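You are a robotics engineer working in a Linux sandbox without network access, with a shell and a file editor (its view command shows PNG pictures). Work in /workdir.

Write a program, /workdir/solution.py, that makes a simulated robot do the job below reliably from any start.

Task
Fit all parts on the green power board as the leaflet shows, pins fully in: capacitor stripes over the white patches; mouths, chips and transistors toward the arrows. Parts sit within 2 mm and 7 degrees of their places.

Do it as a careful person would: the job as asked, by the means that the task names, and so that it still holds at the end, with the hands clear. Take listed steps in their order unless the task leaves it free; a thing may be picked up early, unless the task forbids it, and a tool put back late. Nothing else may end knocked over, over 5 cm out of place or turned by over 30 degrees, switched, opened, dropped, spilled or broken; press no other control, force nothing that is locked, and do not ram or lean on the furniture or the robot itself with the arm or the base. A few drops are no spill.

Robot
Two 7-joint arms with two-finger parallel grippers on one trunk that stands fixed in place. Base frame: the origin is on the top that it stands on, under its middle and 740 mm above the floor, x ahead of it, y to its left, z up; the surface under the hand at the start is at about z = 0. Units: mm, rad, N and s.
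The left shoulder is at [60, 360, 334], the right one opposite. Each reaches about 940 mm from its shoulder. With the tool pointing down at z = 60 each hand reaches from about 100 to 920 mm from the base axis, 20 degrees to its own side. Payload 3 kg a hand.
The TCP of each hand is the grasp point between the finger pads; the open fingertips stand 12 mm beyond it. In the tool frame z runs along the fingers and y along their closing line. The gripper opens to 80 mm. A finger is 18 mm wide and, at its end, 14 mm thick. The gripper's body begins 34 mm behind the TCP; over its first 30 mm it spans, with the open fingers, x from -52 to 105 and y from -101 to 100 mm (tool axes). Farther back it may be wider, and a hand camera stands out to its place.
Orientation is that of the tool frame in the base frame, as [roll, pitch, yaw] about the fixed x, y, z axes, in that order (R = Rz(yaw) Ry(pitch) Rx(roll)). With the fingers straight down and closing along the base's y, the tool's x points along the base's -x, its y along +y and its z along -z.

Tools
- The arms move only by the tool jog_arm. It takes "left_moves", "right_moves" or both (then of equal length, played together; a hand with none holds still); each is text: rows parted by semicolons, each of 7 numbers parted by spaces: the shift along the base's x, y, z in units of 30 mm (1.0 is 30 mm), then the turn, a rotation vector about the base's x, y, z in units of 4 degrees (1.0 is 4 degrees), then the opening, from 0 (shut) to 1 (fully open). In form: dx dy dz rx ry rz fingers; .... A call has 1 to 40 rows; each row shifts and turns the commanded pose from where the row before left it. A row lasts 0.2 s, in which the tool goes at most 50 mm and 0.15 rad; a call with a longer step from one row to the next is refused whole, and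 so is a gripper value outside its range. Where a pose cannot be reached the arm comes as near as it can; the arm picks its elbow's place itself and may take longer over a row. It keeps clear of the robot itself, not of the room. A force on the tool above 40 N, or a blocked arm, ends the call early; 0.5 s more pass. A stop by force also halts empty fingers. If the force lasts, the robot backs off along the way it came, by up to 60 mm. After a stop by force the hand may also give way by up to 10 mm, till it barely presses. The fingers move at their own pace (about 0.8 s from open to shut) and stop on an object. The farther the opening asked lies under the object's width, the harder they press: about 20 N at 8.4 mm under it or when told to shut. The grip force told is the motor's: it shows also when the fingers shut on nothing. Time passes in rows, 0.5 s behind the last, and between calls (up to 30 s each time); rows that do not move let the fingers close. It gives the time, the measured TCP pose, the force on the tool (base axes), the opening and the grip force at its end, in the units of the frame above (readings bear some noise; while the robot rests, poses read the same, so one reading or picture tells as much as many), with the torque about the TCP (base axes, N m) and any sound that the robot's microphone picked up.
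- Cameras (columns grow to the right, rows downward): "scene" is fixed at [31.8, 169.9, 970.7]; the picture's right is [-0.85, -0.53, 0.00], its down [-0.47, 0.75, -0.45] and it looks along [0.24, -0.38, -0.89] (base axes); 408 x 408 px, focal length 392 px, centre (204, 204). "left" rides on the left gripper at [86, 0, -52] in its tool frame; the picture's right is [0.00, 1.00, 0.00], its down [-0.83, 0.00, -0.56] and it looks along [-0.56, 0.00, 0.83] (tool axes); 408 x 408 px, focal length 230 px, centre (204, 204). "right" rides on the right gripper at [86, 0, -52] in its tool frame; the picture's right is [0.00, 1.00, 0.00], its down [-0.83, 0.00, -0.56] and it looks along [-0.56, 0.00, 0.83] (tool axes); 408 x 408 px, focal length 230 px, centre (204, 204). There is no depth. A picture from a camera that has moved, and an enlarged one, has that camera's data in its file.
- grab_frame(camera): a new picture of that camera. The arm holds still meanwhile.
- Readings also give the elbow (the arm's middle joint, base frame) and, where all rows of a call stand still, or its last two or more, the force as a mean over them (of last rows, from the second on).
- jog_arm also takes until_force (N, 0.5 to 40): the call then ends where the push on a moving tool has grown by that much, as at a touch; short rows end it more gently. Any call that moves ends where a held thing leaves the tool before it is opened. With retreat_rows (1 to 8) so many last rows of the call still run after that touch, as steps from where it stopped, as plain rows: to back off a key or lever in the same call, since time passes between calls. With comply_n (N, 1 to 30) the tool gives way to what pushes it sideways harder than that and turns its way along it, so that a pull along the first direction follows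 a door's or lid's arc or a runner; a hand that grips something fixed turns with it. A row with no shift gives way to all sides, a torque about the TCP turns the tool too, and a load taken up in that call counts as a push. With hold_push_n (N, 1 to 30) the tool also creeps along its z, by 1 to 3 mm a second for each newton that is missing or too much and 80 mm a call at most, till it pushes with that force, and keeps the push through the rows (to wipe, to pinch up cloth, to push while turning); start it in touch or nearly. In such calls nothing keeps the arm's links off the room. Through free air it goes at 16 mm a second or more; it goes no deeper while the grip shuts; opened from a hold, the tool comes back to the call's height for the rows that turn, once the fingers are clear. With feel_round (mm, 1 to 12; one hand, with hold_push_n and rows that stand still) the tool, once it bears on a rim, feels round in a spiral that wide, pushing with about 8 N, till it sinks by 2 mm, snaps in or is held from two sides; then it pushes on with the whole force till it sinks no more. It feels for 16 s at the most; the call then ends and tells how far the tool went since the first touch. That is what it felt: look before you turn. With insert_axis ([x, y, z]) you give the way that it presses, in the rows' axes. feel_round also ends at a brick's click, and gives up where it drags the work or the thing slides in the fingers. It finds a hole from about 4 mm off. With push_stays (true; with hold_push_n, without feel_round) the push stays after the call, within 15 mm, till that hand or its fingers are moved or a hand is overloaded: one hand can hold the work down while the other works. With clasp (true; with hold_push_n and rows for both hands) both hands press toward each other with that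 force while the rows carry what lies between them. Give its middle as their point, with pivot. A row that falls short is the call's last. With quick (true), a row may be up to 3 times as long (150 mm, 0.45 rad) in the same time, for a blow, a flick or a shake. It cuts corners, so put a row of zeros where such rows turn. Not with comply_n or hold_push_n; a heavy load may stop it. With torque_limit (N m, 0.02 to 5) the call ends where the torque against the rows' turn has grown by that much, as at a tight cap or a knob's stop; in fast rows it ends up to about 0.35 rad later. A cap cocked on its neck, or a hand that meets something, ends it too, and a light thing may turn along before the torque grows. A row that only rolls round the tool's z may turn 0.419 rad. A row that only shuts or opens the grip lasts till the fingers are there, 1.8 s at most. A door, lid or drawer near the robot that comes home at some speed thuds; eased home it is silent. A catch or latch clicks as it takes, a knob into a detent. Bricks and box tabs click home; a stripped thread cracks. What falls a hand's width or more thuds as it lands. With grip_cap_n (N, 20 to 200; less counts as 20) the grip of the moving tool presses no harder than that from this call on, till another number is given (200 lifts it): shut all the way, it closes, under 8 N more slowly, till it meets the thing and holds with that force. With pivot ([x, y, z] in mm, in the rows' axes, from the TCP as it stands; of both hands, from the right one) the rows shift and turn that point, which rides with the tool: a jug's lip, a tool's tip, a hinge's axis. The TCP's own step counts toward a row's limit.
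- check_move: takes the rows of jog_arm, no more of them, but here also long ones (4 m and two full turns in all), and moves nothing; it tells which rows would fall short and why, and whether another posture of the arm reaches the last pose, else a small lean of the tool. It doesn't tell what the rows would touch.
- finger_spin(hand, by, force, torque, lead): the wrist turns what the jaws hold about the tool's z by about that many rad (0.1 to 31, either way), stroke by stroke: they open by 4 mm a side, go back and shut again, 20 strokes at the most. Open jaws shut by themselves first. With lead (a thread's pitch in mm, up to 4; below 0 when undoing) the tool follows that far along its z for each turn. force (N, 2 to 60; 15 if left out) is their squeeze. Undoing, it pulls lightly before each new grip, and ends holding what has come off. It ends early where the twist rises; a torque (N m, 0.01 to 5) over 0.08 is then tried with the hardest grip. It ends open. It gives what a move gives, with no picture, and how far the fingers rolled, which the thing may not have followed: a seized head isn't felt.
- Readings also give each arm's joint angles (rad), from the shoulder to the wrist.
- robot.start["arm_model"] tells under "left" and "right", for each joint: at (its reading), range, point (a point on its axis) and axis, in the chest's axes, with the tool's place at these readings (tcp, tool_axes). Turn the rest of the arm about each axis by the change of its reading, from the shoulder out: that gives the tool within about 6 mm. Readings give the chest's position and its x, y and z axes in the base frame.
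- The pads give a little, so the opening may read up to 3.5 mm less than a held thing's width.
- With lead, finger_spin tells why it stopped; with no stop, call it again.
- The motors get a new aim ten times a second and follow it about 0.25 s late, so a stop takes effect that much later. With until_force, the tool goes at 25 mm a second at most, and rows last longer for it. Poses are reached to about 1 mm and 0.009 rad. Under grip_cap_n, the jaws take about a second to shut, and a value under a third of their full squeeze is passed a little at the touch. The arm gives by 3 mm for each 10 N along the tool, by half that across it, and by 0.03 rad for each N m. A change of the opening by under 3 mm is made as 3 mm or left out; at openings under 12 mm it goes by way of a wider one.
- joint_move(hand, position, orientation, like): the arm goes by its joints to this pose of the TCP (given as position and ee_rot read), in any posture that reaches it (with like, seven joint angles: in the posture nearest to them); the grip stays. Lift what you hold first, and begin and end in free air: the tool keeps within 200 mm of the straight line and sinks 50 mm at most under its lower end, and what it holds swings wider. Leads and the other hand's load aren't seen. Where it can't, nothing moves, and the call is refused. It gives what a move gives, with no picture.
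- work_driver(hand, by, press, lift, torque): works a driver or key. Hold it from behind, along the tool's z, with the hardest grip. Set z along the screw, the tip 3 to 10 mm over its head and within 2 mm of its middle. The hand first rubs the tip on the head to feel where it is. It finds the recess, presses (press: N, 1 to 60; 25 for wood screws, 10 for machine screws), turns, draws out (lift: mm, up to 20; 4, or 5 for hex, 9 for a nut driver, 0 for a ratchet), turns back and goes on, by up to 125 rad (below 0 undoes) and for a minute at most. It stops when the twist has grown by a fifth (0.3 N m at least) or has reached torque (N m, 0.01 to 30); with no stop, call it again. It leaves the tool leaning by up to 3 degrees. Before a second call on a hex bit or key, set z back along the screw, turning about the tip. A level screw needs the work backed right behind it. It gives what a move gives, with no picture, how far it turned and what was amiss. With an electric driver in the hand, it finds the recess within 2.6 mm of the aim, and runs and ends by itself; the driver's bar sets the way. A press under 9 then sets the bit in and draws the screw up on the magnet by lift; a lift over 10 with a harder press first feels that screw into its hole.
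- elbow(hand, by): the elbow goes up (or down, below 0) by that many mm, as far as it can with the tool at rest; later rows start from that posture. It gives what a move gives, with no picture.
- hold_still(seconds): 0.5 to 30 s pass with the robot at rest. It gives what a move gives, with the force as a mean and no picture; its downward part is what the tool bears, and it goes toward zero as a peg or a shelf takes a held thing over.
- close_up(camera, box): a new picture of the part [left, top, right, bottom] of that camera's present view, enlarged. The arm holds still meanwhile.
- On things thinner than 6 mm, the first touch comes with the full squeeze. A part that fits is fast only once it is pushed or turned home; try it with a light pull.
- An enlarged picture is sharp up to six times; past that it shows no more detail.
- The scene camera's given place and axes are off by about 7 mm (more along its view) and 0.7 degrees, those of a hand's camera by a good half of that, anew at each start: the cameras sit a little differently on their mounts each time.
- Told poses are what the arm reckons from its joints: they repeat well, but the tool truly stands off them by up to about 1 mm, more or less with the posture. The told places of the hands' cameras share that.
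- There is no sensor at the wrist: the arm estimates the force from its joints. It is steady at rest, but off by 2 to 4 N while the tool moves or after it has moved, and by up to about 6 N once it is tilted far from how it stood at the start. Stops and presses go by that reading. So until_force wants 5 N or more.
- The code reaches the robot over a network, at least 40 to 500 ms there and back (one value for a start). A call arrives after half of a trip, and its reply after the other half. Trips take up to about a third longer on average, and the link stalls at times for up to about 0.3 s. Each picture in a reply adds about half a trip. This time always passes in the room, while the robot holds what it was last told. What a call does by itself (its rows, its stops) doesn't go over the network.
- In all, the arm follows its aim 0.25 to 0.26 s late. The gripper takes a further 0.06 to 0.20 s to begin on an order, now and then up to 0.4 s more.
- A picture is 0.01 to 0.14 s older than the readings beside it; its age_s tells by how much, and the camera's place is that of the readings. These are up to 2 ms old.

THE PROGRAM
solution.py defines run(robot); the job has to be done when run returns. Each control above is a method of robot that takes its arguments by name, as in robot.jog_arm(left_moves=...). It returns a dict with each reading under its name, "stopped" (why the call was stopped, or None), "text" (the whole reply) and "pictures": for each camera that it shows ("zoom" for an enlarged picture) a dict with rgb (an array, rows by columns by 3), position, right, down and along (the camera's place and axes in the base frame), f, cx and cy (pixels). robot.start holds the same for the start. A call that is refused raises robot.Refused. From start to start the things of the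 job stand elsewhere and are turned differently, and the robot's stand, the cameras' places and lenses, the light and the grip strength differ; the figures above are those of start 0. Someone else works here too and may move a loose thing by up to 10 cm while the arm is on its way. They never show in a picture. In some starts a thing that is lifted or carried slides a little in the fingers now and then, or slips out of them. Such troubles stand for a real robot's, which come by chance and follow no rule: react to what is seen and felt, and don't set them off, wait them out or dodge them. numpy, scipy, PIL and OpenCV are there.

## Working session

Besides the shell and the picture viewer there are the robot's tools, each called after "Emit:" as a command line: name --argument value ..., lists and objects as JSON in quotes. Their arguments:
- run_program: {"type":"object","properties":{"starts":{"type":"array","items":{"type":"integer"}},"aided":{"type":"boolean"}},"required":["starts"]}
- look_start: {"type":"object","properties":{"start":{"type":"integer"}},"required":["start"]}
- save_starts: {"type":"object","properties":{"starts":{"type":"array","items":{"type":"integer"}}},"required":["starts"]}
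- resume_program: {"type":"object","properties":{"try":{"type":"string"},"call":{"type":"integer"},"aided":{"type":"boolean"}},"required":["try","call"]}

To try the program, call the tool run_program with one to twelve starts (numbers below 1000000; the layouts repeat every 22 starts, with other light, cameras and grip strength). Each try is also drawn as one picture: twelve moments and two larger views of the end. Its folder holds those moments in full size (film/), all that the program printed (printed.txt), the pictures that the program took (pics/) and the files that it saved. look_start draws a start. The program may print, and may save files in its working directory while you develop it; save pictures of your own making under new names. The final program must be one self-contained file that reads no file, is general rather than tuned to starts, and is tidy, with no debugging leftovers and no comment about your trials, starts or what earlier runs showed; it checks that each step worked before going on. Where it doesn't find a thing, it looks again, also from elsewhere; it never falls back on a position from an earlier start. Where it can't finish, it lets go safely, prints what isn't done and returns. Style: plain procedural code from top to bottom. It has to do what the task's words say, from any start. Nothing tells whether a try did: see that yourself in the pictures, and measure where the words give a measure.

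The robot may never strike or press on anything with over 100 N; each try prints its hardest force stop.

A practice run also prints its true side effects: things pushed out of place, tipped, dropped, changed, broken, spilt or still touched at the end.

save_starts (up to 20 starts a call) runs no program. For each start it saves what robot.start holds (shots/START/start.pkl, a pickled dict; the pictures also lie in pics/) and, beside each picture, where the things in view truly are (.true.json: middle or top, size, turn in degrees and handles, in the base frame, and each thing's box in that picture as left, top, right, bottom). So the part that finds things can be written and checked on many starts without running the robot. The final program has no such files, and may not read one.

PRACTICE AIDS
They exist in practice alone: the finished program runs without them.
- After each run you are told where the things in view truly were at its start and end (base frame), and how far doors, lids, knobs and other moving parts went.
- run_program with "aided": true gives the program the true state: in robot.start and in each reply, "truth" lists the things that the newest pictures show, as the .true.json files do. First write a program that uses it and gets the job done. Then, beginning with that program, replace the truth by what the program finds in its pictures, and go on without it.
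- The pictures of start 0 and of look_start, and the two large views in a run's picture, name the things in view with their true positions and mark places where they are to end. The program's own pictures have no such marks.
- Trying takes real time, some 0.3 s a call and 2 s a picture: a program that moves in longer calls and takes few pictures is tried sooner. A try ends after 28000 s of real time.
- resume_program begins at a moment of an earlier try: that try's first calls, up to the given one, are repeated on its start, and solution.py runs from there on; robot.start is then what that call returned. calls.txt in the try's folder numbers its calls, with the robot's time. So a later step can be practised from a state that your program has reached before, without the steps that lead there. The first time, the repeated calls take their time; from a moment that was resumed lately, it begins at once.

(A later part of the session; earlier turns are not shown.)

```bash
cd /workdir; cat src/p2_arm.py src/p3_world.py
```

```text
# ---------------------------------------------------------------- the arms

def read_arm_model():
    start = S["robot"].start
    chest = shift(*start["chest position"])
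    chest[:3, :3] = np.array(start["chest axes"]).T
    S["arms"] = {}
    for hand in HANDS:
        m = start["arm_model"][hand]
        tool = shift(*m["tcp"])
        tool[:3, :3] = Rotation.from_matrix(np.array(m["tool_axes"]).T).as_matrix()
        S["arms"][hand] = dict(at=np.array(m["at"]), range=np.array(m["range"]), tool=chest @ tool,
                               point=carry(chest, m["point"]), axis=unit(np.array(m["axis"]) @ chest[:3, :3].T))


def forward(hand, q):
    """Tool pose at these joint angles, and a point and the axis of each joint."""
    m = S["arms"][hand]
    R, p = np.eye(3), np.zeros(3)
    points, axes = np.empty((7, 3)), np.empty((7, 3))
    for i, step in enumerate(Rotation.from_rotvec(m["axis"] * (q - m["at"])[:, None]).as_matrix()):
        points[i], axes[i] = R @ m["point"][i] + p, R @ m["axis"][i]
        R = R @ step
        p = points[i] - R @ m["point"][i]
    T = shift(*p)
    T[:3, :3] = R
    return T @ m["tool"], points, axes


def posture(hand, T, near=None):
    """Joint angles for a tool pose, with the elbow up and some way from the joints' ends, or None."""
    m = S["arms"][hand]
    low, high = m["range"][:, 0] + JOINT_MARGIN, m["range"][:, 1] - JOINT_MARGIN
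    wrist = T[:3, 3] - 207 * T[:3, 2] - m["point"][0]
    if not 150 < np.linalg.norm(wrist) < 800:
        return None
    if near is None:
        q = np.array([np.arctan2(wrist[1], wrist[0]) * m["axis"][0, 2], 0.2, 0, 2.0, 0, 1.0, 0])
        q[6] = difference(forward(hand, q)[0], T)[3:] @ forward(hand, q)[2][6]
    else:
        q = np.array(near, float)
    for _ in range(40):
        now, points, axes = forward(hand, q)
        error = difference(now, T) / [300, 300, 300, 1, 1, 1]
        if np.abs(error).max() < 0.001:
            q[6] = (q[6] - low[6]) % (2 * np.pi) + low[6]
            return q if q[6] < high[6] else None
        J = np.r_[np.cross(axes, now[:3, 3] - points).T / 300, axes.T]
        J[:, :6] *= (q[:6] > low[:6]) & (q[:6] < high[:6]) | ((J.T @ error)[:6] * (low + high - 2 * q)[:6] > 0)
        back = J.T @ np.linalg.inv(J @ J.T + 0.001 * np.eye(6))
        step = back @ error + (np.eye(7) - back @ J)[:, 2] * -q[2] * min(0.5, 5 * np.abs(error).max())
        q += step / max(1, 2 * np.abs(step).max())
        q[:6] = np.clip(q[:6], low[:6], high[:6])
    return None


def command(name, **arguments):
    reply = getattr(S["robot"], name)(**arguments)
    if "left_position" in reply:
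        S["reading"] = reply
        for hand in HANDS:
            if S["held"][hand] and gap(hand) < 0.6:
                S["held"][hand], S["lost at"] = None, tool(hand)[:3, 3]
    return reply


def tool(hand):
    T = shift(*S["reading"][hand + "_position"])
    T[:3, :3] = Rotation.from_euler("xyz", S["reading"][hand + "_ee_rot"]).as_matrix()
    return T


def joints(hand):
    return np.array(S["reading"][hand + "_joint angles"])


def gap(hand):
    return S["reading"][hand + "_finger_gap"]


def rows_through(hand, poses, step=42.0):
    """Rows of jog_arm that lead from the commanded pose through these poses."""
    rows, last = [], S["aim"][hand]
    for T in poses:
        d = difference(last, T)
        n = int(np.ceil(max(np.linalg.norm(d[:3]) / step, np.linalg.norm(d[3:]) / 0.14, 1e-6)))
        row = np.r_[d[:3] / 30 / n, np.degrees(d[3:]) / 4 / n, S["opening"][hand] / 80]
        rows += [" ".join("%.5f" % x for x in row)] * n
        last = T
    return rows


def follow(hand, poses, step=42.0, **options):
    """Moves through the poses; tells whether the hand got to the last without a stop."""
    rows = rows_through(hand, poses, step)
    for i in range(0, len(rows), 40):
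        reply = command("jog_arm", **{hand + "_moves": ";".join(rows[i:i + 40])}, **options)
        if reply["stopped"]:
            S["aim"][hand] = tool(hand)
            return False
    S["aim"][hand] = poses[-1]
    distance, turned = apart(tool(hand), poses[-1])
    if distance > 5 or turned > 2:
        S["aim"][hand] = tool(hand)
        return False
    return True

# ---------------------------------------------------------------- keeping clear of things

def box_skin(box, spacing):
    """Points on the faces of a box."""
    axes = [np.linspace(box[i], box[i + 1], int(np.ceil((box[i + 1] - box[i]) / spacing)) + 1) for i in (0, 2, 4)]
    points = np.stack(np.meshgrid(*axes, indexing="ij"), -1).reshape(-1, 3)
    return points[((points == box[0::2]) | (points == box[1::2])).any(1)]


FINGER_SKIN = np.vstack([box_skin(b, 4.6) for b in FINGER])
PALM_SKIN = np.vstack([box_skin(np.add(b, [-2, 2, -2, 2, -1, 1]), 12) for b in PALM])
BALL = unit(np.array([p for p in itertools.product((-1, 0, 1), repeat=3) if any(p)], float))


def finger_skin(opening):
    one = FINGER_SKIN + [0, opening / 2, 0]
    return np.vstack([one, one * [1, -1, 1]])


def finger_boxes(least, most):
    """The boxes that both fingers sweep between two openings."""
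    one = np.array(FINGER) + [0, 0, least / 2, most / 2, 0, 0]
    return np.vstack([one, one[:, [0, 1, 3, 2, 4, 5]] * [1, 1, -1, -1, 1, 1]])


def place_pose(number):
    _, x, y, degrees = PLACES[number]
    return shift(x, y, BOARD_TOP) @ turn("z", degrees)


def map_cells(points):
    cells = np.rint(carry(inverse(S["board"]), points)[..., :2] - MAP_CORNER).astype(int)
    return np.clip(cells[..., 0], 0, MAP_SIZE[0] - 1), np.clip(cells[..., 1], 0, MAP_SIZE[1] - 1)


def map_furniture():
    """Heights of the bench and of what stands fixed on it, on a 1 mm grid."""
    H = np.zeros(MAP_SIZE, np.float32)
    x0, y0 = MAP_CORNER
    for left, right in LEAFLETS:
        H[left - x0:right - x0, 245 - y0:] = np.minimum(1.75 * np.arange(MAP_SIZE[1] - 245 + y0), 265) + 2
    for left, right, near, far, height in FURNITURE:
        H[left - x0:right - x0 + 1, near - y0:far - y0 + 1] = height
    feet = [(*MAST, 2000)] + [(*S["arms"][hand]["point"][0, :2], 75, 140) for hand in HANDS]
    for x, y, radius, height in feet:
        i, j = map_cells([x, y, 0])
        cv2.circle(H, (int(j), int(i)), radius, height, -1)
    S["furniture"] = H
    S["foam"], S["clutter"] = np.zeros(MAP_SIZE, np.uint8), np.zeros(MAP_SIZE, np.uint8)


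def grown(H, radius):
    size = 2 * radius + 1
    shape = cv2.MORPH_ELLIPSE if radius < 10 else cv2.MORPH_RECT
    return cv2.dilate(H, cv2.getStructuringElement(shape, (size, size)))


def draw_part(H, kind, pose):
    for solid in MODELS[kind]["solids"]:
        corners = carry(pose, solid)
        i, j = map_cells(corners)
        i0, j0 = i.min(), j.min()
        patch = H[i0:i.max() + 1, j0:j.max() + 1]
        outline = cv2.convexHull(np.c_[j - j0, i - i0].astype(np.int32))
        np.maximum(patch, cv2.fillConvexPoly(np.zeros_like(patch), outline, float(corners[:, 2].max())), out=patch)


def map_heights():
    """Brings the height maps up to date: as they are, and grown by some safety margins."""
    known = np.zeros(MAP_SIZE, np.float32)
    for fit in S["seen"]:
        draw_part(known, fit["kind"], shift(0, 0, 4) @ fit["pose"])
    known, ground = grown(known, 10), FOAM_TOP * S["foam"]
    H = np.maximum(S["furniture"], np.where(S["clutter"], np.where(known > 0, known, ground + TALLEST), ground))
    for number in S["fitted"]:
        draw_part(H, PLACES[number][0], S["board"] @ place_pose(number))
    S["heights"] = {radius: grown(H, radius) for radius in (0, 1, 3, 6, 20)}


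def headroom(points, margin):
    """How far the lowest of these points is over whatever lies within the margin around it."""
    return (points[:, 2] - S["heights"][margin][map_cells(points)]).min()


def arm_balls(hand, q):
    """The arm as a chain of balls, in the order of ARM_RADII."""
    T, points, axes = forward(hand, q)
    shoulder, elbow, wrist = points[1], points[3], points[5]
    return np.array([shoulder - [0, 0, 250], shoulder - [0, 0, 165], shoulder - [0, 0, 80],
                     shoulder - 70 * axes[1], shoulder + 70 * axes[1], *np.linspace(shoulder, points[2], 4)[:3],
                     elbow - 55 * axes[3], elbow + 55 * axes[3], *np.linspace(elbow, wrist, 5)[1:4],
                     wrist - 45 * axes[5], wrist + 45 * axes[5],
                     *carry(T, [(0, 0, -215), (0, 0, -140), (0, -65, -70), (0, 0, -70), (0, 65, -70), (90, 0, -65), (0, 0, -15)])])


def ball_gaps(one, two):
    return np.linalg.norm(one[:, None] - two, axis=2) - ARM_RADII[:, None] - ARM_RADII


def arm_room(hand, q, other=None):
    """The arm's least distance from its own foot and, at the given joint angles, the other arm; -1 if it meets the room."""
    middles = arm_balls(hand, q)
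    if "heights" in S and headroom((middles[8:17, None] + ARM_RADII[8:17, None, None] * BALL).reshape(-1, 3), 6) < 5:
        return -1
    room = ball_gaps(middles, middles)[13:, :6].min()
    return room if other is None else min(room, ball_gaps(middles, arm_balls(OTHER[hand], other)).min())


def hand_is_clear(hand, T, margin):
    """Whether the hand, with room for a part if it holds one, keeps this margin."""
    if "heights" not in S:
        return T[2, 3] > 230
    skin = [PALM_SKIN[::2], finger_skin(S["opening"][hand])[::5]]
    if S["held"][hand]:
        skin.append(BALL * 26 + [0, 0, 14])
    return headroom(carry(T, np.vstack(skin)), margin) > margin


def strain(hand, q):
    """A cost for a posture: 0 where the arm is at ease."""
    ends = S["arms"][hand]["range"]
    room = np.minimum(q - ends[:, 0], ends[:, 1] - q)
    return 4 * np.maximum(0.3 - room, 0).sum() + 2 * max(1.3 - q[3], 0) + 2 * max(abs(q[2]) - 0.3, 0)


def effort(hand, poses, other=TUCKED):
    """What the worst of these poses costs the arm, or None if it does not get to all of them."""
    q, worst = None, 0
    for T in poses:
        q, last = posture(hand, T, q), q
        if q is None or last is not None and np.abs(q - last).max() > 1:
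            return None
        room = arm_room(hand, q, other)
        if room < ARM_MARGIN:
            return None
        worst = max(worst, strain(hand, q) + max(45 - room, 0) / 20)
    return worst


# ---------------------------------------------------------------- getting about

def back(T, distance):
    return T @ shift(0, 0, -distance)


def line(A, B, spacing=15):
    """Poses on the straight way from A to B."""
    d = difference(A, B)
    n = int(max(np.linalg.norm(d[:3]), 150 * np.linalg.norm(d[3:])) / spacing) + 1
    return [placed(twist(d[3:] * k) @ A, A[:3, 3] + d[:3] * k) for k in np.arange(1, n + 1) / n]


def swing_is_clear(hand, start, end):
    """Whether the arm can go straight from one set of joint angles to the other."""
    way = np.linspace(start, end, int(np.abs((end - start) * [1, 1, 1, 1, 0.7, 0.7, 0.5]).max() / 0.05) + 2)
    other = joints(OTHER[hand])
    least = min(30, arm_room(hand, start, other) - 3, arm_room(hand, end, other) - 3)
    return (all(hand_is_clear(hand, forward(hand, q)[0], 20) for q in way)
            and all(arm_room(hand, q, other) > least for q in way[1::2]))


def route(hand, start, end):
    """Postures through which the arm can swing from one to the other, or None."""
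    if swing_is_clear(hand, start, end):
        return [end]
    chance = np.random.default_rng(0)
    for attempt in range(150):
        via = start + (end - start) * (0.5 + (chance.random(7) - 0.5) * min(attempt / 10, 1))
        via[1:6] += (TUCKED - via)[1:6] * chance.random() * min(0.15 + attempt / 20, 1)
        if swing_is_clear(hand, via, end) and swing_is_clear(hand, start, via):
            return [via, end]
    return None


def swing(hand, end):
    """Moves the joints to these angles, in hops in which the tool goes nearly straight."""
    start = joints(hand)
    for count in range(1, 6):
        way = np.linspace(start, end, 2 * count + 1)
        spots = np.array([forward(hand, q)[0][:3, 3] for q in way])
        bulge = np.linalg.norm(spots[1::2] - (spots[:-1:2] + spots[2::2]) / 2, axis=1).max()
        if bulge < 140 and np.abs(end - start).max() < 2.6 * count:
            break
    for last, q in zip(way[::2], way[2::2]):
        T = forward(hand, q)[0]
        try:
            reply = command("joint_move", hand=hand, position=T[:3, 3].tolist(), like=q.tolist(),
                            orientation=Rotation.from_matrix(T[:3, :3]).as_euler("xyz").tolist())
            arrived = not reply["stopped"] and apart(tool(hand), T)[0] < 5
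            S["aim"][hand] = T if arrived else tool(hand)
        except S["robot"].Refused:
            steps = np.linspace(last, q, int(np.abs(q - last).max() / 0.08) + 2)[1:]
            arrived = follow(hand, [forward(hand, between)[0] for between in steps])
        if not arrived:
            return False
    return True


def gateway(hand, T, q):
    """The nearest pose over or behind this one that is in free air, and its posture."""
    for distance in (0, 30, 60, 100, 150, 220):
        for gate in (shift(0, 0, distance) @ T, back(T, distance))[:2 if T[2, 2] < -0.5 else 1]:
            angles = posture(hand, gate, q) if distance else q
            if angles is not None and np.abs(angles - q).max() < 1 and hand_is_clear(hand, gate, 20):
                if not distance or arm_room(hand, angles, joints(OTHER[hand])) > ARM_MARGIN:
                    return gate, angles
    return None, None


def travel(hand, T, goal=None):
    """Takes the hand through free air to a pose; tells whether it got there."""
    goal = posture(hand, T) if goal is None else goal
    if goal is None or arm_room(hand, goal, joints(OTHER[hand])) < ARM_MARGIN:
        return False
    if np.abs(goal - joints(hand)).max() < 0.5 and all(hand_is_clear(hand, P, 6) for P in line(S["aim"][hand], T)):
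        if follow(hand, [T]):
            return True
    way_out, way_in = gateway(hand, S["aim"][hand], joints(hand)), gateway(hand, T, goal)
    if way_out[0] is None or way_in[0] is None:
        return False
    if apart(way_out[0], S["aim"][hand])[0] > 1:
        follow(hand, [way_out[0]], step=30)
    way = route(hand, joints(hand), way_in[1]) or route(hand, way_out[1], way_in[1])
    if way is None or not all(swing(hand, q) for q in way):
        return False
    return apart(way_in[0], T)[0] < 1 or follow(hand, [T], step=30)


def park(hand):
    """Folds the arm over its own shoulder, out of the other one's way."""
    T = forward(hand, TUCKED)[0]
    if apart(S["aim"][hand], T)[0] < 1 or travel(hand, T, TUCKED):
        return True
    follow(hand, [shift(0, 0, 60) @ S["aim"][hand]], step=15, until_force=20)
    return travel(hand, T, TUCKED)


def work_with(hand):
    if not park(OTHER[hand]) and park(hand):
        park(OTHER[hand])
    S["working"] = hand
```

```bash
cd /workdir; cat src/p4_cam.py
```

```text
# ---------------------------------------------------------------- pictures

def read_mounts():
    """Where the cameras sit on the hands, as told; calibrate() corrects this."""
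    S["mount"], S["lens"], S["balance"] = {}, {}, {}
    for hand in HANDS:
        picture = S["robot"].start["pictures"][hand]
        camera = shift(*picture["position"])
        axes = np.array([picture["right"], picture["down"], picture["along"]]).T
        camera[:3, :3] = Rotation.from_matrix(axes).as_matrix()
        S["mount"][hand] = inverse(tool(hand)) @ camera
        S["lens"][hand] = dict(f=picture["f"], centre=np.array([picture["cx"], picture["cy"]]),
                               size=picture["rgb"].shape[0])
        S["balance"][hand] = np.ones(3)


def project(view, points):
    """Pixel positions (pixel middles are whole numbers) of points."""
    p = carry(inverse(view["camera"]), points)
    return view["centre"] + view["f"] * p[..., :2] / np.maximum(p[..., 2:], 1)


def on_level(view, pixels, z):
    """Where the rays through these pixels meet a level plane."""
    flat = (np.asarray(pixels, float) - view["centre"]) / view["f"]
    rays = np.concatenate([flat, np.ones_like(flat[..., :1])], -1) @ view["camera"][:3, :3].T
    return view["camera"][:3, 3] + rays * (z - view["camera"][2, 3]) / rays[..., 2:]


def photograph(hand, target, radius):
    """An enlarged picture of all within a radius of a point, by the hand's camera as it stands."""
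    lens = dict(S["lens"][hand], camera=tool(hand) @ S["mount"][hand])
    depth = carry(inverse(lens["camera"]), target)[2]
    half = np.clip(lens["f"] * radius / depth, lens["size"] / 12, lens["size"] / 2)
    middle = np.clip(project(lens, target), half, lens["size"] - half)
    box = [int(round(x)) for x in (*(middle - half), *(middle + half))]
    picture = command("close_up", camera=hand, box=box)["pictures"]["zoom"]
    rgb = np.clip(picture["rgb"] * S["balance"][hand], 0, 255).astype(np.float32)
    blinds = [(tool(h), finger_pack(round(gap(h)))) for h in HANDS if apart(tool(h), shift(*target))[0] < 150]
    return mark_bench(dict(rgb=rgb, camera=lens["camera"], f=picture["f"], hand=hand, tool=tool(hand),
                           centre=np.array([picture["cx"], picture["cy"]]) - 0.5,
                           blinds=blinds + ([(S["board"], CARRIER)] if "board" in S else [])))


def finger_pack(opening):
    return packed([block("black", b[0:2], b[2:4], b[4:6])[1] for b in finger_boxes(opening, opening) + [-0.6, 0.6] * 3])


def sample(image, pixels, border=cv2.BORDER_REPLICATE):
    pixels = pixels.astype(np.float32)
    return cv2.remap(image, pixels[..., 0], pixels[..., 1], cv2.INTER_LINEAR, borderMode=border)


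def viewpoints(hand, target, distance, elevation):
    """Tool poses from which the hand's camera sees a point, with their costs, the cheapest first."""
    found = []
    for bearing in range(0, 360, 30) if elevation < 90 else (0,):
        eye = target + distance * carry(turn("z", bearing) @ turn("y", elevation), [-1, 0, 0])
        if "heights" in S and headroom(np.linspace(target, eye, 12)[3:], 0) < 0:
            continue
        for heading, lean in itertools.product(range(0, 360, 30), (0, 20, 45)):
            T = turn("z", heading) @ turn("y", lean) @ DOWN
            T = placed(T, eye - T[:3, :3] @ S["mount"][hand][:3, 3])
            off = angle((T @ S["mount"][hand])[:3, 2], unit(target - eye))
            work = effort(hand, [T]) if off < 30 and hand_is_clear(hand, T, 20) else None
            if work is not None:
                found.append((work + off / 40 + lean / 100 + 0.2 * np.abs(posture(hand, T) - joints(hand)).max(), T))
    return sorted(found, key=lambda item: item[0])


def look(target, radius, stands):
    """A picture of a point from the first of these distances and elevations that a camera gets to, or None."""
    for distance, elevation in stands:
        options = [(cost + 0.7 * (hand != S["working"]), hand, T) for hand in HANDS if not S["held"][hand]
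                   for cost, T in viewpoints(hand, np.asarray(target, float), distance, elevation)[:2]]
        for cost, hand, T in sorted(options, key=lambda item: item[0]):
            if cost < 4.5:
                work_with(hand)
                if travel(hand, T):
                    return photograph(hand, target, radius)
    return None


# ---------------------------------------------------------------- finding the board

def holes(numbers):
    """The holes of these places that show as light rings, in the board's frame."""
    pins = [carry(place_pose(n), [*pin, 0]) for n in numbers for pin in PINS[PLACES[n][0]]
            if not (PLACES[n][0] in ("small capacitor", "large capacitor") and pin[1] < 0)]
    return np.array(pins)


def find_rings(view, middle, radius):
    """The solder rings that a picture shows on the board's level, around a point."""
    steps = np.arange(-radius, radius, 0.25)
    x, y = np.meshgrid(middle[0] + steps, middle[1] + steps, indexing="ij")
    flat = sample(view["rgb"][..., 0], project(view, np.stack([x, y, np.full_like(x, BOARD_TOP)], -1)))
    r = np.hypot(*np.mgrid[-14:15, -14:15]) / 4
    ring = cv2.GaussianBlur(((r > 1.1) & (r < 2.3)).astype(np.float32), (0, 0), 1.4)
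    match = cv2.matchTemplate(flat, ring, cv2.TM_CCOEFF_NORMED)
    strong = (match > 0.62) & (cv2.matchTemplate(flat, ring, cv2.TM_CCOEFF) > 1000) & (match == grown(match, 10))
    found = []
    for i, j in np.argwhere(strong[1:-1, 1:-1]) + 1:
        fine = [(a - c) / (2 * (a - 2 * b + c) - 1e-9) for a, b, c in (match[i - 1:i + 2, j], match[i, j - 1:j + 2])]
        found.append([x[i + 14, 0] + fine[0] / 4, y[0, j + 14] + fine[1] / 4, BOARD_TOP])
    return np.array(found).reshape(-1, 3)


def pair_up(expected, rings, reach, tolerance=1.2):
    """Indices of the holes and rings that agree, after the common shift on which most of them do."""
    offsets = rings[None, :, :2] - expected[:, None, :2]
    i, j = np.nonzero(np.linalg.norm(offsets, axis=2) < reach)
    if not len(i):
        return i, j
    near = np.linalg.norm(offsets[i, j][:, None] - offsets[i, j], axis=2) < tolerance
    best = near[np.argmax(near.sum(1) - np.linalg.norm(offsets[i, j], axis=1) / (2 * reach))]
    return i[best], j[best]


def board_from_rings(rings, guess, reach):
    """The board's pose that explains the most rings, and their number."""
    pattern = holes(range(len(PLACES)))
    poses = [guess @ turn("z", flip + degrees) for flip in (0, 180) for degrees in np.arange(-4, 4.1, 1)]
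    i, j = max((pair_up(carry(T, pattern), rings, reach, 1.5) for T in poses), key=lambda pairs: len(pairs[0]))
    if len(i) < 3:
        return guess, 0
    a, b = (p[:, 0] + 1j * p[:, 1] for p in (pattern[i], rings[j]))
    spin = np.angle(np.vdot(a - a.mean(), b - b.mean()))
    middle = b.mean() - np.exp(1j * spin) * a.mean()
    return shift(middle.real, middle.imag, 0) @ turn("z", np.degrees(spin)), len(i)


def green_plates(view):
    """Rough poses of the green patches in a picture, those of the board's size first."""
    r, g, b = np.moveaxis(cv2.GaussianBlur(view["rgb"], (0, 0), 1), 2, 0)
    green = cv2.morphologyEx(((g > 1.2 * r) & (g > 1.12 * b)).astype(np.uint8), cv2.MORPH_CLOSE, np.ones((5, 5)))
    plates = []
    for outline in cv2.findContours(green, cv2.RETR_EXTERNAL, cv2.CHAIN_APPROX_NONE)[0]:
        middle, (length, width), degrees = cv2.minAreaRect(
            on_level(view, outline[:, 0], BOARD_TOP)[:, :2].astype(np.float32))
        if length < width:
            length, width, degrees = width, length, degrees + 90
        misfit = abs(length - 244) + abs(width - 141)
        if misfit < 90:
            plates.append((misfit, shift(*middle, 0) @ turn("z", degrees)))
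    return [T for _, T in sorted(plates, key=lambda plate: plate[0])]


def find_board():
    for x, y in ((310, -130), (310, -330), (310, 100), (310, -530), (450, -130), (310, 350)):
        view = look([x, y, 0], 440, [(440, 90), (440, 75)])
        for guess in green_plates(view)[:2] if view else []:
            middle = guess[:3, 3] + [0, 0, BOARD_TOP]
            rings = find_rings(photograph(view["hand"], middle, 145), middle, 150)
            board, count = board_from_rings(rings, guess, 25)
            if count >= 15:
                S["board"] = board
                return True
    return False


def calibrate(hand):
    """Finds the camera's true mount and colour cast, and the board as this arm reckons it."""
    work_with(hand)
    shoulder = S["arms"][hand]["point"][0]
    spots = carry(S["board"], [(x, 0, BOARD_TOP) for x in range(-70, 71, 20)])
    spot = min(spots, key=lambda p: abs(np.linalg.norm((p - shoulder)[:2]) - 480))
    stands = [(cost + extra, T) for distance, elevation, extra in ((190, 90, 0), (180, 65, 0), (230, 55, 0.7), (300, 50, 1.5))
              for cost, T in viewpoints(hand, spot, distance, elevation)]
    pattern, sightings, whites, tried = holes(range(len(PLACES))), [], [], []
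    patches = carry(S["board"], [(x, -10, BOARD_TOP) for x in (-56, -53, -50, -18, -15, -12)])
    while stands and len(sightings) < 4 and len(tried) < 9:
        _, T = min(stands, key=lambda stand: stand[0] - min([apart(stand[1], P)[1] for P in tried] + [90]) / 20)
        tried.append(T)
        if not travel(hand, T):
            continue
        view = photograph(hand, spot, 95)
        rings = find_rings(view, spot, 130)
        i, j = pair_up(carry(S["board"], pattern), rings, 16, 2.5)
        if len(i) >= 10:
            sightings.append((view, pattern[i], project(view, rings[j])))
            moved = (rings[j] - carry(S["board"], pattern[i])).mean(0)
            whites += list(sample(view["rgb"], project(view, patches + moved)[None], cv2.BORDER_CONSTANT)[0])
    if len(sightings) < 3:
        return False

    def misfit(x):
        board, mount = S["board"] @ twist([0, 0, x[3] / 100], x[:3]), S["mount"][hand] @ twist(x[7:10] / 100, x[4:7])
        errors = [x[2:3], x[4:7] * 0.02, x[7:10] * 0.15, x[10:] * 0.6]
        for (view, points, pixels), wobble in zip(sightings, x[10:].reshape(-1, 6)):
            camera = view["tool"] @ twist(wobble[3:] / 400, wobble[:3]) @ mount
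            errors.append((project(dict(view, camera=camera), carry(board, points)) - pixels).ravel() * 170 / view["f"])
        return np.concatenate(errors)

    x = least_squares(misfit, np.zeros(10 + 6 * len(sightings)), loss="soft_l1", f_scale=0.2).x
    S["mount"][hand] = S["mount"][hand] @ twist(x[7:10] / 100, x[4:7])
    S["board of"][hand] = S["board"] @ twist([0, 0, x[3] / 100], [x[0], x[1], 0])
    whites = np.array([w for w in whites if w.min() > 90 and w.max() < 250]).reshape(-1, 3)
    if len(whites):
        white = np.median(whites / whites.mean(1, keepdims=True), axis=0)
        S["balance"][hand] = np.clip(1 / white, 0.8, 1.25)
    return True
```

```bash
cd /workdir; cat src/p5_fit.py src/p6_survey.py
```

```text
# ---------------------------------------------------------------- fitting a model to pictures

ON_BENCH = (4, 4, 0.5, 0.05, 0.05, 0.3)  # how far a first guess of a loose part's pose is trusted


def likeness(rgb, paint):
    """How well colours agree with a paint (a name, or an array of numbers): 0 to 1."""
    number = PAINT_NAMES.index(paint) if isinstance(paint, str) else paint
    hue, pale, deep, width, dark, bright = np.moveaxis(PAINT_TABLE[number], -1, 0)
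    r, g, b = np.moveaxis(rgb, -1, 0)
    value = np.maximum(np.maximum(r, g), b)
    x, y = r - (g + b) / 2, (g - b) * 0.866
    cos, sin = np.cos(np.radians(hue)), np.sin(np.radians(hue))
    along, across = x * cos + y * sin, np.abs(y * cos - x * sin)
    off = np.maximum(np.maximum(pale * value - along, along - deep * value), 0) ** 2
    off += np.maximum(across - width * value, 0) ** 2
    off = off / (1.5 + 0.035 * value) ** 2 + np.maximum(np.maximum(dark - value, value - bright), 0) ** 2 / 150
    return np.exp(-off / 2)


def mark_bench(view):
    """Adds to a view where it shows the foam pads, and how much each pixel looks like bare mat or foam."""
    rgb = cv2.GaussianBlur(view["rgb"], (0, 0), 0.8)
    mat, foam = likeness(rgb, "mat"), likeness(rgb, "foam")
    dimmest = 0.75 * np.median(rgb[mat > 0.5, 2]) if (mat > 0.5).mean() > 0.1 else 70
    count, labels, stats, _ = cv2.connectedComponentsWithStats(
        cv2.morphologyEx(((foam > 0.5) & (rgb[..., 0] > dimmest)).astype(np.uint8), cv2.MORPH_OPEN, disc(3)))
    view["pads"] = np.zeros(mat.shape, np.uint8)
    for label in range(1, count):
        if stats[label, 4] > 300 * (view["f"] / view["camera"][2, 3]) ** 2:
            cv2.fillConvexPoly(view["pads"], cv2.convexHull(cv2.findNonZero((labels == label).astype(np.uint8))), 1)
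    if view["pads"].any():
        foam *= (rgb[..., 0] > 0.5 * np.median(rgb[view["pads"] > 0, 0])) * cv2.dilate(view["pads"], disc(3))
        mat = np.maximum(mat, foam)
    view["bare"] = mat
    return view


def disc(radius):
    return cv2.getStructuringElement(cv2.MORPH_ELLIPSE, (2 * int(round(radius)) + 1,) * 2)


def gain(rgb, bare, paint):
    """What it counts for a pose that it puts this paint on these colours."""
    return likeness(rgb, paint) * (1.5 - bare) - 0.5 - 0.3 * bare


def in_sight(model, pose, view, points):
    """Which points of a part a picture shows: neither the part itself nor a blind is in the way."""
    eye = carry(inverse(pose), view["camera"][:3, 3])
    pixels = project(view, carry(pose, points))
    seen = (pixels > 3).all(1) & (pixels < len(view["rgb"]) - 4).all(1) & (first_hit(model["pack"], eye, points)[1] < 0.4)
    for T, pack in view["blinds"]:
        seen &= first_hit(pack, carry(inverse(T), view["camera"][:3, 3]), carry(inverse(T) @ pose, points))[1] < 0
    return seen


def profiles(pose, view, points, along, reach):
    """The colours on short lines across edges: their directions in space, steps in mm, and colours."""
    points, along = carry(pose, points), along @ pose[:3, :3].T
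    rays = points - view["camera"][:3, 3]
    across = unit(np.cross(along, rays))
    step = max(0.15, 0.7 * np.linalg.norm(rays, axis=1).mean() / view["f"])
    steps = np.arange(-int(reach / step) - 8, int(reach / step) + 9) * step
    lines = points[:, None] + steps[:, None] * across[:, None]
    colours = sum(sample(view["rgb"], project(view, lines + k * along[:, None])) for k in (-0.45, 0, 0.45)) / 3
    return points, across, steps, colours


def best_peaks(steps, strength, evidence, reach):
    """On each line the place of the likeliest peak, and its evidence."""
    before, at, after = strength[:, :-2], strength[:, 1:-1], strength[:, 2:]
    evidence = evidence[:, 1:-1] * (at >= before) * (at > after)
    rows, k = np.arange(len(at)), (evidence * np.exp(-0.5 * (steps[1:-1] / reach * 1.5) ** 2)).argmax(1)
    before, at, after = before[rows, k], at[rows, k], after[rows, k]
    fine = np.clip((after - before) / np.maximum(2 * (2 * at - before - after), 1e-6), -0.5, 0.5)
    return steps[k + 1] + fine * (steps[1] - steps[0]), evidence[rows, k]


def measure_edges(model, pose, view, reach):
    """Points on the visible edges, directions across them, how far off they show, and the evidence."""
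    eye, edges = carry(inverse(pose), view["camera"][:3, 3]), model["edges"]
    toward = unit(eye - edges[:, :3])
    one, two = (edges[:, 6:9] * toward).sum(1), (edges[:, 9:12] * toward).sum(1)
    sharp = (edges[:, 6:9] * edges[:, 9:12]).sum(1) < 0.75
    useful = ((one > 0) != (two > 0)) | (sharp & (np.minimum(one, two) > 0.12))
    edges = edges[useful & (np.abs((edges[:, 3:6] * toward).sum(1)) < 0.9)]
    edges = edges[in_sight(model, pose, view, edges[:, :3])]
    if not len(edges):
        return np.zeros((0, 8))
    points, across, steps, colours = profiles(pose, view, edges[:, :3], edges[:, 3:6], reach)
    colours = (colours[:, :-1] + colours[:, 1:]) / 2
    jump = np.linalg.norm(colours[:, 5:-3] - colours[:, 3:-5], axis=2)
    sides = [(colours[:, 1:-7] + colours[:, 2:-6]) / 2, (colours[:, 6:-2] + colours[:, 7:-1]) / 2]
    solids = [first_hit(model["pack"], eye, edges[:, :3] + k * across @ pose[:3, :3])[0] for k in (-0.45, 0.45)]
    paints = [model["paints"][np.where(a < 0, b, a)][:, None] for a, b in (solids, solids[::-1])]
    evidence = jump / (jump + 5 + 0.06 * np.maximum(*sides).max(2))
    for side, solid, paint in zip(sides, solids, paints):
        like, floor = likeness(side, paint), np.where(paint == MIRROR, 0.6, 0.12)
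        evidence *= np.where(solid[:, None] < 0, 1 - 0.7 * like, floor + (1 - floor) * like)
    off, evidence = best_peaks((steps[4:-5] + steps[5:-4]) / 2, jump, evidence, reach)
    return np.c_[points, across, off, evidence][np.maximum(*solids) >= 0]


def measure_pins(model, pose, view, reach):
    """The same for the pins, which show as thin lines that differ from both their sides."""
    pins = model["pins"][in_sight(model, pose, view, model["pins"])]
    if not len(pins):
        return np.zeros((0, 8))
    points, across, steps, colours = profiles(pose, view, pins, np.tile([0, 0, 1.0], (len(pins), 1)), reach + 1)
    wide, half = min(7, int(round(1.0 / (steps[1] - steps[0])))), max(1, int(0.46 / (steps[1] - steps[0])))
    at = np.arange(7, len(steps) - 7)
    ridge = np.mean([np.minimum(*(np.linalg.norm(colours[:, at + k] - colours[:, at + side], axis=2)
                                  for side in (-wide, wide))) for k in range(-half, half + 1)], axis=0)
    off, evidence = best_peaks(steps[at], ridge, ridge ** 2 / (ridge ** 2 + 25 ** 2), reach)
    return np.c_[points, across, off, evidence]


def shifted(view, wobble):
    """The view with its camera moved by its share of the error between the arms' reckonings."""
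    return dict(view, camera=shift(*(view.get("slack", np.zeros((3, 3))) @ wobble)) @ view["camera"])


def refine(kind, pose, views, reaches=(3, 2, 1.2, 0.7), wobble=(0, 0, 0), trust=(4, 4, 4, 0.3, 0.3, 0.3), prior=None):
    """Moves a pose till the part's edges and pins lie on those of the pictures."""
    model, wobble = MODELS[kind], np.array(wobble, float)
    prior = (pose if prior is None else prior) @ shift(*model["middle"])
    firm = np.r_[1 / np.array(trust), 1, 1, 1] ** 2
    for reach in reaches:
        middle, rows = carry(pose, model["middle"]), []
        for view in views:
            for measure, weight in ((measure_edges, 1), (measure_pins, 2)):
                m = measure(model, pose, shifted(view, wobble), reach)
                rows.append(np.c_[m[:, 3:6], np.cross(m[:, :3] - middle, m[:, 3:6]),
                                  -m[:, 3:6] @ view.get("slack", np.zeros((3, 3))), m[:, 6], weight * m[:, 7]])
        rows = np.vstack(rows)
        J, off, evidence = rows[:, :9], rows[:, 9], rows[:, 10]
        pull, x = np.r_[difference(pose @ shift(*model["middle"]), prior), -wobble], np.zeros(9)
        for scale in reach * np.array([1, 0.6, 0.4, 0.3]):
            w = 4 * evidence / (1 + ((off - J @ x) / scale) ** 2) ** 2
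            x = np.linalg.solve(J.T * w @ J + np.diag(firm), J.T @ (w * off) + firm * pull)
        pose = twist(x[3:6], middle + x[:3]) @ shift(*-middle) @ pose
        wobble = wobble + x[6:]
    return judge(kind, pose, views, wobble)


def judge(kind, pose, views, wobble=np.zeros(3)):
    """How well a pose explains the pictures: a sum, and the shares of colours, edges and pins that agree."""
    model, colours, edges, pins = MODELS[kind], [], [], []
    for view in views:
        view, skin = shifted(view, wobble), model["skin"]
        toward = unit(carry(inverse(pose), view["camera"][:3, 3]) - skin[:, :3])
        facing = (toward * skin[:, 3:6]).sum(1)
        mirrored = (2 * facing[:, None] * skin[:, 3:6] - toward) @ pose[:3, :3].T @ view.get("up", (0, 0, 1))
        telling = (facing > 0.1) & ((skin[:, 7] != MIRROR) | (mirrored > 0))  # bright metal that mirrors the bench isn't
        skin, facing = skin[telling], facing[telling]
        seen = in_sight(model, pose, view, skin[:, :3])
        if seen.any():
            pixels = project(view, carry(pose, skin[seen, :3]))[None]
            gains = gain(sample(view["rgb"], pixels), sample(view["bare"], pixels), skin[seen, 7].astype(int))[0]
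            colours.append(np.c_[gains, (skin[:, 6] * facing)[seen]])
        for found, measure in ((edges, measure_edges), (pins, measure_pins)):
            m = measure(model, pose, view, 0.6)
            found.append(m[:, 7] * np.exp(-0.5 * (m[:, 6] / 0.35) ** 2))
    colours, edges, pins = np.vstack(colours + [[0, 1]]), np.concatenate(edges), np.concatenate(pins)
    return dict(kind=kind, pose=pose, wobble=wobble, colours=np.average(colours[:, 0], weights=colours[:, 1]),
                edges=edges.sum() / max(len(edges), 1), pins=pins.sum() / max(len(pins), 1),
                score=0.3 * colours[:, 0] @ colours[:, 1] + (edges - 0.2).sum() + 4 * (pins - 0.3).sum())


def attitudes(tilts, step):
    """Orientations of a part: a group with all headings for each side that may be up."""
    return [[turn("z", heading) @ turn("x", tilt) @ turn("z", roll) for heading in range(0, 360, 15)] for tilt in tilts
            for roll in (range(0, 360, step) if 0 < tilt < 180 else [0])]


RESTING = attitudes((0, 90, 180), 90)
LEANING = attitudes((20, 45, 70, 115, 150), 45)


def match_templates(kind, view, spot, reach, groups):
    """For each group of orientations the one, and the place near the spot, that suits a picture best."""
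    model, cell, half = MODELS[kind], 1.4, 22
    eye = view["camera"][:3, 3]
    depth, ahead = np.linalg.norm(spot - eye), unit(spot - eye)
    right = unit(np.cross(view["camera"][:3, 1], ahead))
    axes = np.array([right, np.cross(ahead, right), ahead])
    steps = np.arange(-int(reach / cell) - half, int(reach / cell) + half + 1) * cell
    plane = spot + np.stack(np.meshgrid(steps, steps), -1) @ axes[:2]
    pixels = project(view, plane)
    rgb = sample(cv2.GaussianBlur(view["rgb"], (0, 0), 0.25 * cell * view["f"] / depth), pixels)
    inside = ((pixels > 0) & (pixels < len(view["rgb"]))).all(2)
    gains = {paint: (gain(rgb, sample(view["bare"], pixels), paint) * inside).astype(np.float32) for paint in set(model["paints"])}
    found = []
    for group in groups:
        tries = []
        for T in group:
            R = axes @ T[:3, :3]
            skin = model["skin"][model["skin"][:, 3:6] @ R[2] < 0.1]
            p = (skin[:, :3] - model["middle"] - 0.4 * skin[:, 3:6]) @ R.T
            order = np.argsort(-p[:, 2])
            cells = np.rint(p[order, :2] / (1 + p[order, 2:] / depth) / cell).astype(int) + half
            template = np.full((2 * half + 1,) * 2, -1)
            template[cells[:, 1], cells[:, 0]] = skin[order, 7]
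            total = sum(cv2.matchTemplate(G, (template == paint).astype(np.float32), cv2.TM_CCORR) for paint, G in gains.items())
            _, best, _, (i, j) = cv2.minMaxLoc(total)
            tries.append((best, placed(T, plane[j + half, i + half]) @ shift(*-model["middle"])))
        found.append(max(tries, key=lambda item: item[0]))
    return sorted(found, key=lambda item: -item[0])


def set_down(kind, pose, eye):
    """The pose moved along the line of sight till the part rests on the bench."""
    model = MODELS[kind]
    for _ in range(2):
        body, tips, middle = (carry(pose, p) for p in (model["skin"][::5, :3], model["tips"], model["middle"]))
        level = BOARD_TOP if 0 < S["furniture"][map_cells(middle)] < 30 else 0
        under = np.maximum(FOAM_TOP * S["foam"][map_cells(body[:, None] + 2 * BALL[::2])].min(1), level)
        in_holes = any(PLACES[n][0] == kind and np.linalg.norm((S["board"] @ place_pose(n) - pose)[:2, 3]) < 4
                       for n in range(len(PLACES)))
        sink = min(np.percentile(body[:, 2] - under, 2), tips[:, 2].min() - level + PIN_LENGTH * in_holes)
        pose = shift(*(middle - eye) * sink / (eye - middle)[2]) @ pose
    return pose


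def rests(fit):
    """Whether a pose is one in which the part stays by itself on a level top."""
    up = fit["pose"][2, :3]
    return np.abs(up).max() > 0.98 or fit["kind"] in ROUND and abs(up[2]) < 0.15


def merit(fit):
    return fit["score"] * (1 if rests(fit) else 0.85)


def twins(kind, pose, flips):
    """The poses in which a part would have much the same outline."""
    middle = shift(*MODELS[kind]["middle"])
    rolls = range(0, 360, 20) if kind in ROUND else (0, 180)
    return [pose @ middle @ turn("x", flip) @ turn("z", roll) @ inverse(middle) for flip in flips for roll in rolls]


def best_twin(fit, views, doubt=0, flips=(0, 180), **options):
    """The fit turned the way round that explains the pictures best, if that is better by more than the doubt."""
    kind = fit["kind"]
    fits = sorted((judge(kind, T, views, fit["wobble"]) for T in twins(kind, fit["pose"], flips)), key=lambda f: -f["score"])
    fits = [refine(kind, f["pose"], views, (1.5, 1, 0.7), f["wobble"], **options) for f in fits[:4]]
    return max(fits + [fit], key=lambda f: f["score"] - doubt * (apart(f["pose"], fit["pose"])[1] > 90))


def recognise(kind, view, spot, reach):
    """The likeliest fits of a loose part near a spot to one picture from above, the best first."""
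    eye, fits = view["camera"][:3, 3], []
    for groups, count in ((RESTING, 4), (LEANING, 8)):
        rough = match_templates(kind, view, spot, reach, groups)[:count]
        some = [refine(kind, set_down(kind, T, eye), [view], trust=ON_BENCH) for _, T in rough]
        fits += [best_twin(f, [view], trust=ON_BENCH) for f in sorted(some, key=lambda f: -f["score"])[:2]]
    return sorted(fits, key=merit, reverse=True)

# ---------------------------------------------------------------- looking for the loose parts

SURVEY = [(-390, -160), (-390, 150), (-130, 150), (-130, -160), (130, -160), (130, 150), (390, 150), (390, -160)]
FARTHER = [(-620, -160), (-620, 150), (-280, 300), (0, 0), (280, 300), (500, 0), (280, -330), (0, -300), (-280, -330)]
FROM_ABOVE = [(400, 90), (400, 70), (330, 60)]  # distances and elevations of the camera
FROM_ASIDE = [(340, 65), (340, 55), (300, 90)]
FROM_NEAR = [(230, 90), (230, 75), (320, 90), (320, 70), (230, 60), (400, 60)]


def pixel_grid(view):
    return np.stack(np.meshgrid(*[np.arange(len(view["rgb"]))] * 2), -1)


def open_bench(view, lowest=10):
    """The pixels of a picture in which no furniture of at least this height hides the bench."""
    pixels = pixel_grid(view)
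    return ~np.any([S["furniture"][map_cells(on_level(view, pixels, z))] > z for z in (lowest, 20, 45, 75, 100, 128, 180)
                    if z >= lowest], axis=0)


def things_in(view):
    """The pixels that show neither mat nor foam, without specks, seams and the holes in the foam."""
    scale = view["f"] / view["camera"][2, 3]
    mask = cv2.morphologyEx((view["bare"] < 0.3).astype(np.uint8), cv2.MORPH_CLOSE, disc(0.7 * scale))
    return cv2.morphologyEx(mask, cv2.MORPH_OPEN, disc(2.8 * scale))


def note_bench(view, without=None):
    """Enters in the maps where a picture shows foam and loose things, leaving out the part of one fit."""
    things, usable = things_in(view), open_bench(view).astype(np.uint8)
    i, j = map_cells(on_level(view, [(0, 0), (0, 407), (407, 0), (407, 407)], 0))
    i, j = np.meshgrid(np.arange(i.min(), i.max() + 1), np.arange(j.min(), j.max() + 1), indexing="ij")
    cells = np.stack([i + MAP_CORNER[0], j + MAP_CORNER[1], np.full_like(i, FOAM_TOP)], -1)
    pixels = project(view, carry(S["board"], cells))
    seen = sample(usable, pixels, cv2.BORDER_CONSTANT) > 0
    known = seen & (sample(view["pads"] | (1 - things), pixels) > 0)
    S["foam"][i[known], j[known]] = sample(view["pads"], pixels)[known]
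    if without:
        outline = project(view, carry(without["pose"], MODELS[without["kind"]]["corners"]))
        own = cv2.fillConvexPoly(np.zeros_like(things), cv2.convexHull(np.rint(outline).astype(np.int32)), 1)
        things[cv2.dilate(own, disc(3 * view["f"] / view["camera"][2, 3])) > 0] = 0
    S["clutter"][i[seen], j[seen]] = sample(things, pixels)[seen]


def rough_fit(kind, view, spot, reach):
    tries = [refine(kind, set_down(kind, T, view["camera"][:3, 3]), [view], (3, 2), trust=ON_BENCH)
             for _, T in match_templates(kind, view, spot, reach, RESTING)[:2]]
    return max(tries, key=lambda f: f["score"])


def spot_parts(view, kinds):
    """Rough fits of all parts of these kinds that a picture from far above may show."""
    scale = view["f"] / view["camera"][2, 3]
    things = things_in(view)
    things[cv2.dilate(cv2.morphologyEx(things, cv2.MORPH_OPEN, disc(24 * scale)), disc(scale)) > 0] = 0
    things *= open_bench(view)
    density = cv2.GaussianBlur(things.astype(np.float32), (0, 0), 5 * scale)
    peaks = np.argwhere((density > 0.45) & (density == cv2.dilate(density, disc(12 * scale))))[:, ::-1]
    areas = {paint: cv2.boxFilter(likeness(view["rgb"], paint) * things, -1, (int(40 * scale),) * 2) * 1600 for paint in PAINTS}
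    fits, done = [], []
    for pixel in peaks:
        spot = on_level(view, pixel, 12)
        if all(np.linalg.norm(spot - other) > 10 for other in done):
            done.append(spot)
            fits += [rough_fit(kind, view, spot, 14) for kind in kinds
                     if any(areas[paint][pixel[1], pixel[0]] > least for paint, least in MARKS[kind])]
    return [f for f in fits if f["colours"] > 0.1]


def middle_of(fit):
    return carry(fit["pose"], MODELS[fit["kind"]]["middle"])


def lies_near(fit, spot, distance):
    return np.linalg.norm((middle_of(fit) - spot)[:2]) < distance


def is_loose(fit):
    """Whether a fit is not just one of the parts that are in the board already."""
    return not any(lies_near(fit, (S["board"] @ place_pose(n))[:3, 3], 11) for n in S["fitted"])


def quality(fit):
    return fit["colours"] + 2 * fit["edges"]


def sort_out(fits):
    """The fits, the best first, with a mark on those whose place a better one explains."""
    kept = []
    for fit in sorted(fits, key=lambda f: -f["score"]):
        near = [other for other in kept if lies_near(other, middle_of(fit), 14)]
        if all(other["kind"] != fit["kind"] for other in near):
            kept.append(dict(fit, rival=bool(near)))
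    return sorted(kept, key=lambda f: f["rival"] - quality(f))


def convincing(fit):
    return fit["colours"] > 0.05 and fit["edges"] > 0.25


def scan(target, kinds, stands):
    """Looks over a stretch of the bench and notes the parts of these kinds that lie there."""
    view = look(target * [1, 1, 0], 190, stands)
    if view:
        note_bench(view)
        S["seen"] = sort_out(S["seen"] + spot_parts(view, kinds))
        map_heights()


def scan_board(kind):
    """Looks for a part that has fallen on the board."""
    view = look(S["board"][:3, 3], 150, FROM_ASIDE[::-1])
    spots = carry(S["board"], [(x, y, BOARD_TOP + 8) for x in range(-120, 121, 30) for y in range(-60, 61, 30)])
    fits = [rough_fit(kind, view, spot, 18) for spot in spots] if view else []
    S["seen"] = sort_out(S["seen"] + sort_out([f for f in fits if is_loose(f) and convincing(f)])[:2])


def survey(kinds, spots, stands):
    for x, y in spots:
        scan(carry(S["board"], [x, y, 0]), kinds, stands)


def examine(candidate):
    """A close look at a part that was seen from afar: its likeliest fits and the picture, or None if it is not there."""
    kind, spot = candidate["kind"], middle_of(candidate)
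    S["seen"] = [fit for fit in S["seen"] if fit is not candidate]
    view = look(spot, 80, FROM_NEAR)
    for reach in (16, 60) if view else ():
        fits = recognise(kind, view, spot, reach)
        if not convincing(fits[0]) or not is_loose(fits[0]):
            continue
        there = middle_of(fits[0])
        rivals = [recognise(other, view, there, 14)[0]
                  for other in {f["kind"] for f in S["seen"] if lies_near(f, there, 14)} - {kind}]
        if all(rival["score"] < fits[0]["score"] or not lies_near(rival, there, 12) for rival in rivals):
            S["seen"] = [f for f in S["seen"] if not lies_near(f, there, 12)]
            note_bench(view, fits[0])
            map_heights()
            return fits, view
    return None


def locate(kind):
    """Finds a loose part of this kind, looking farther and farther afield."""
    lost = S.pop("lost at", None)
    if lost is not None:
        scan(lost, [kind], FROM_ASIDE[::-1])
        if np.linalg.norm((lost - S["board"][:3, 3])[:2]) < 220:
            scan_board(kind)
    for stage in range(7):
        missed = []
        while candidate := next((fit for fit in S["seen"] if fit["kind"] == kind), None):
            if found := examine(candidate):
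                return found
            missed.append(middle_of(candidate))
        if stage == 0 and missed:
            scan(missed[0], [kind], FROM_ASIDE[::-1])
        elif stage == 2:
            scan_board(kind)
        elif 0 < stage < 6:
            survey([kind], FARTHER if stage in (3, 5) else SURVEY, FROM_ABOVE if stage < 4 else FROM_ASIDE)
    return None
```

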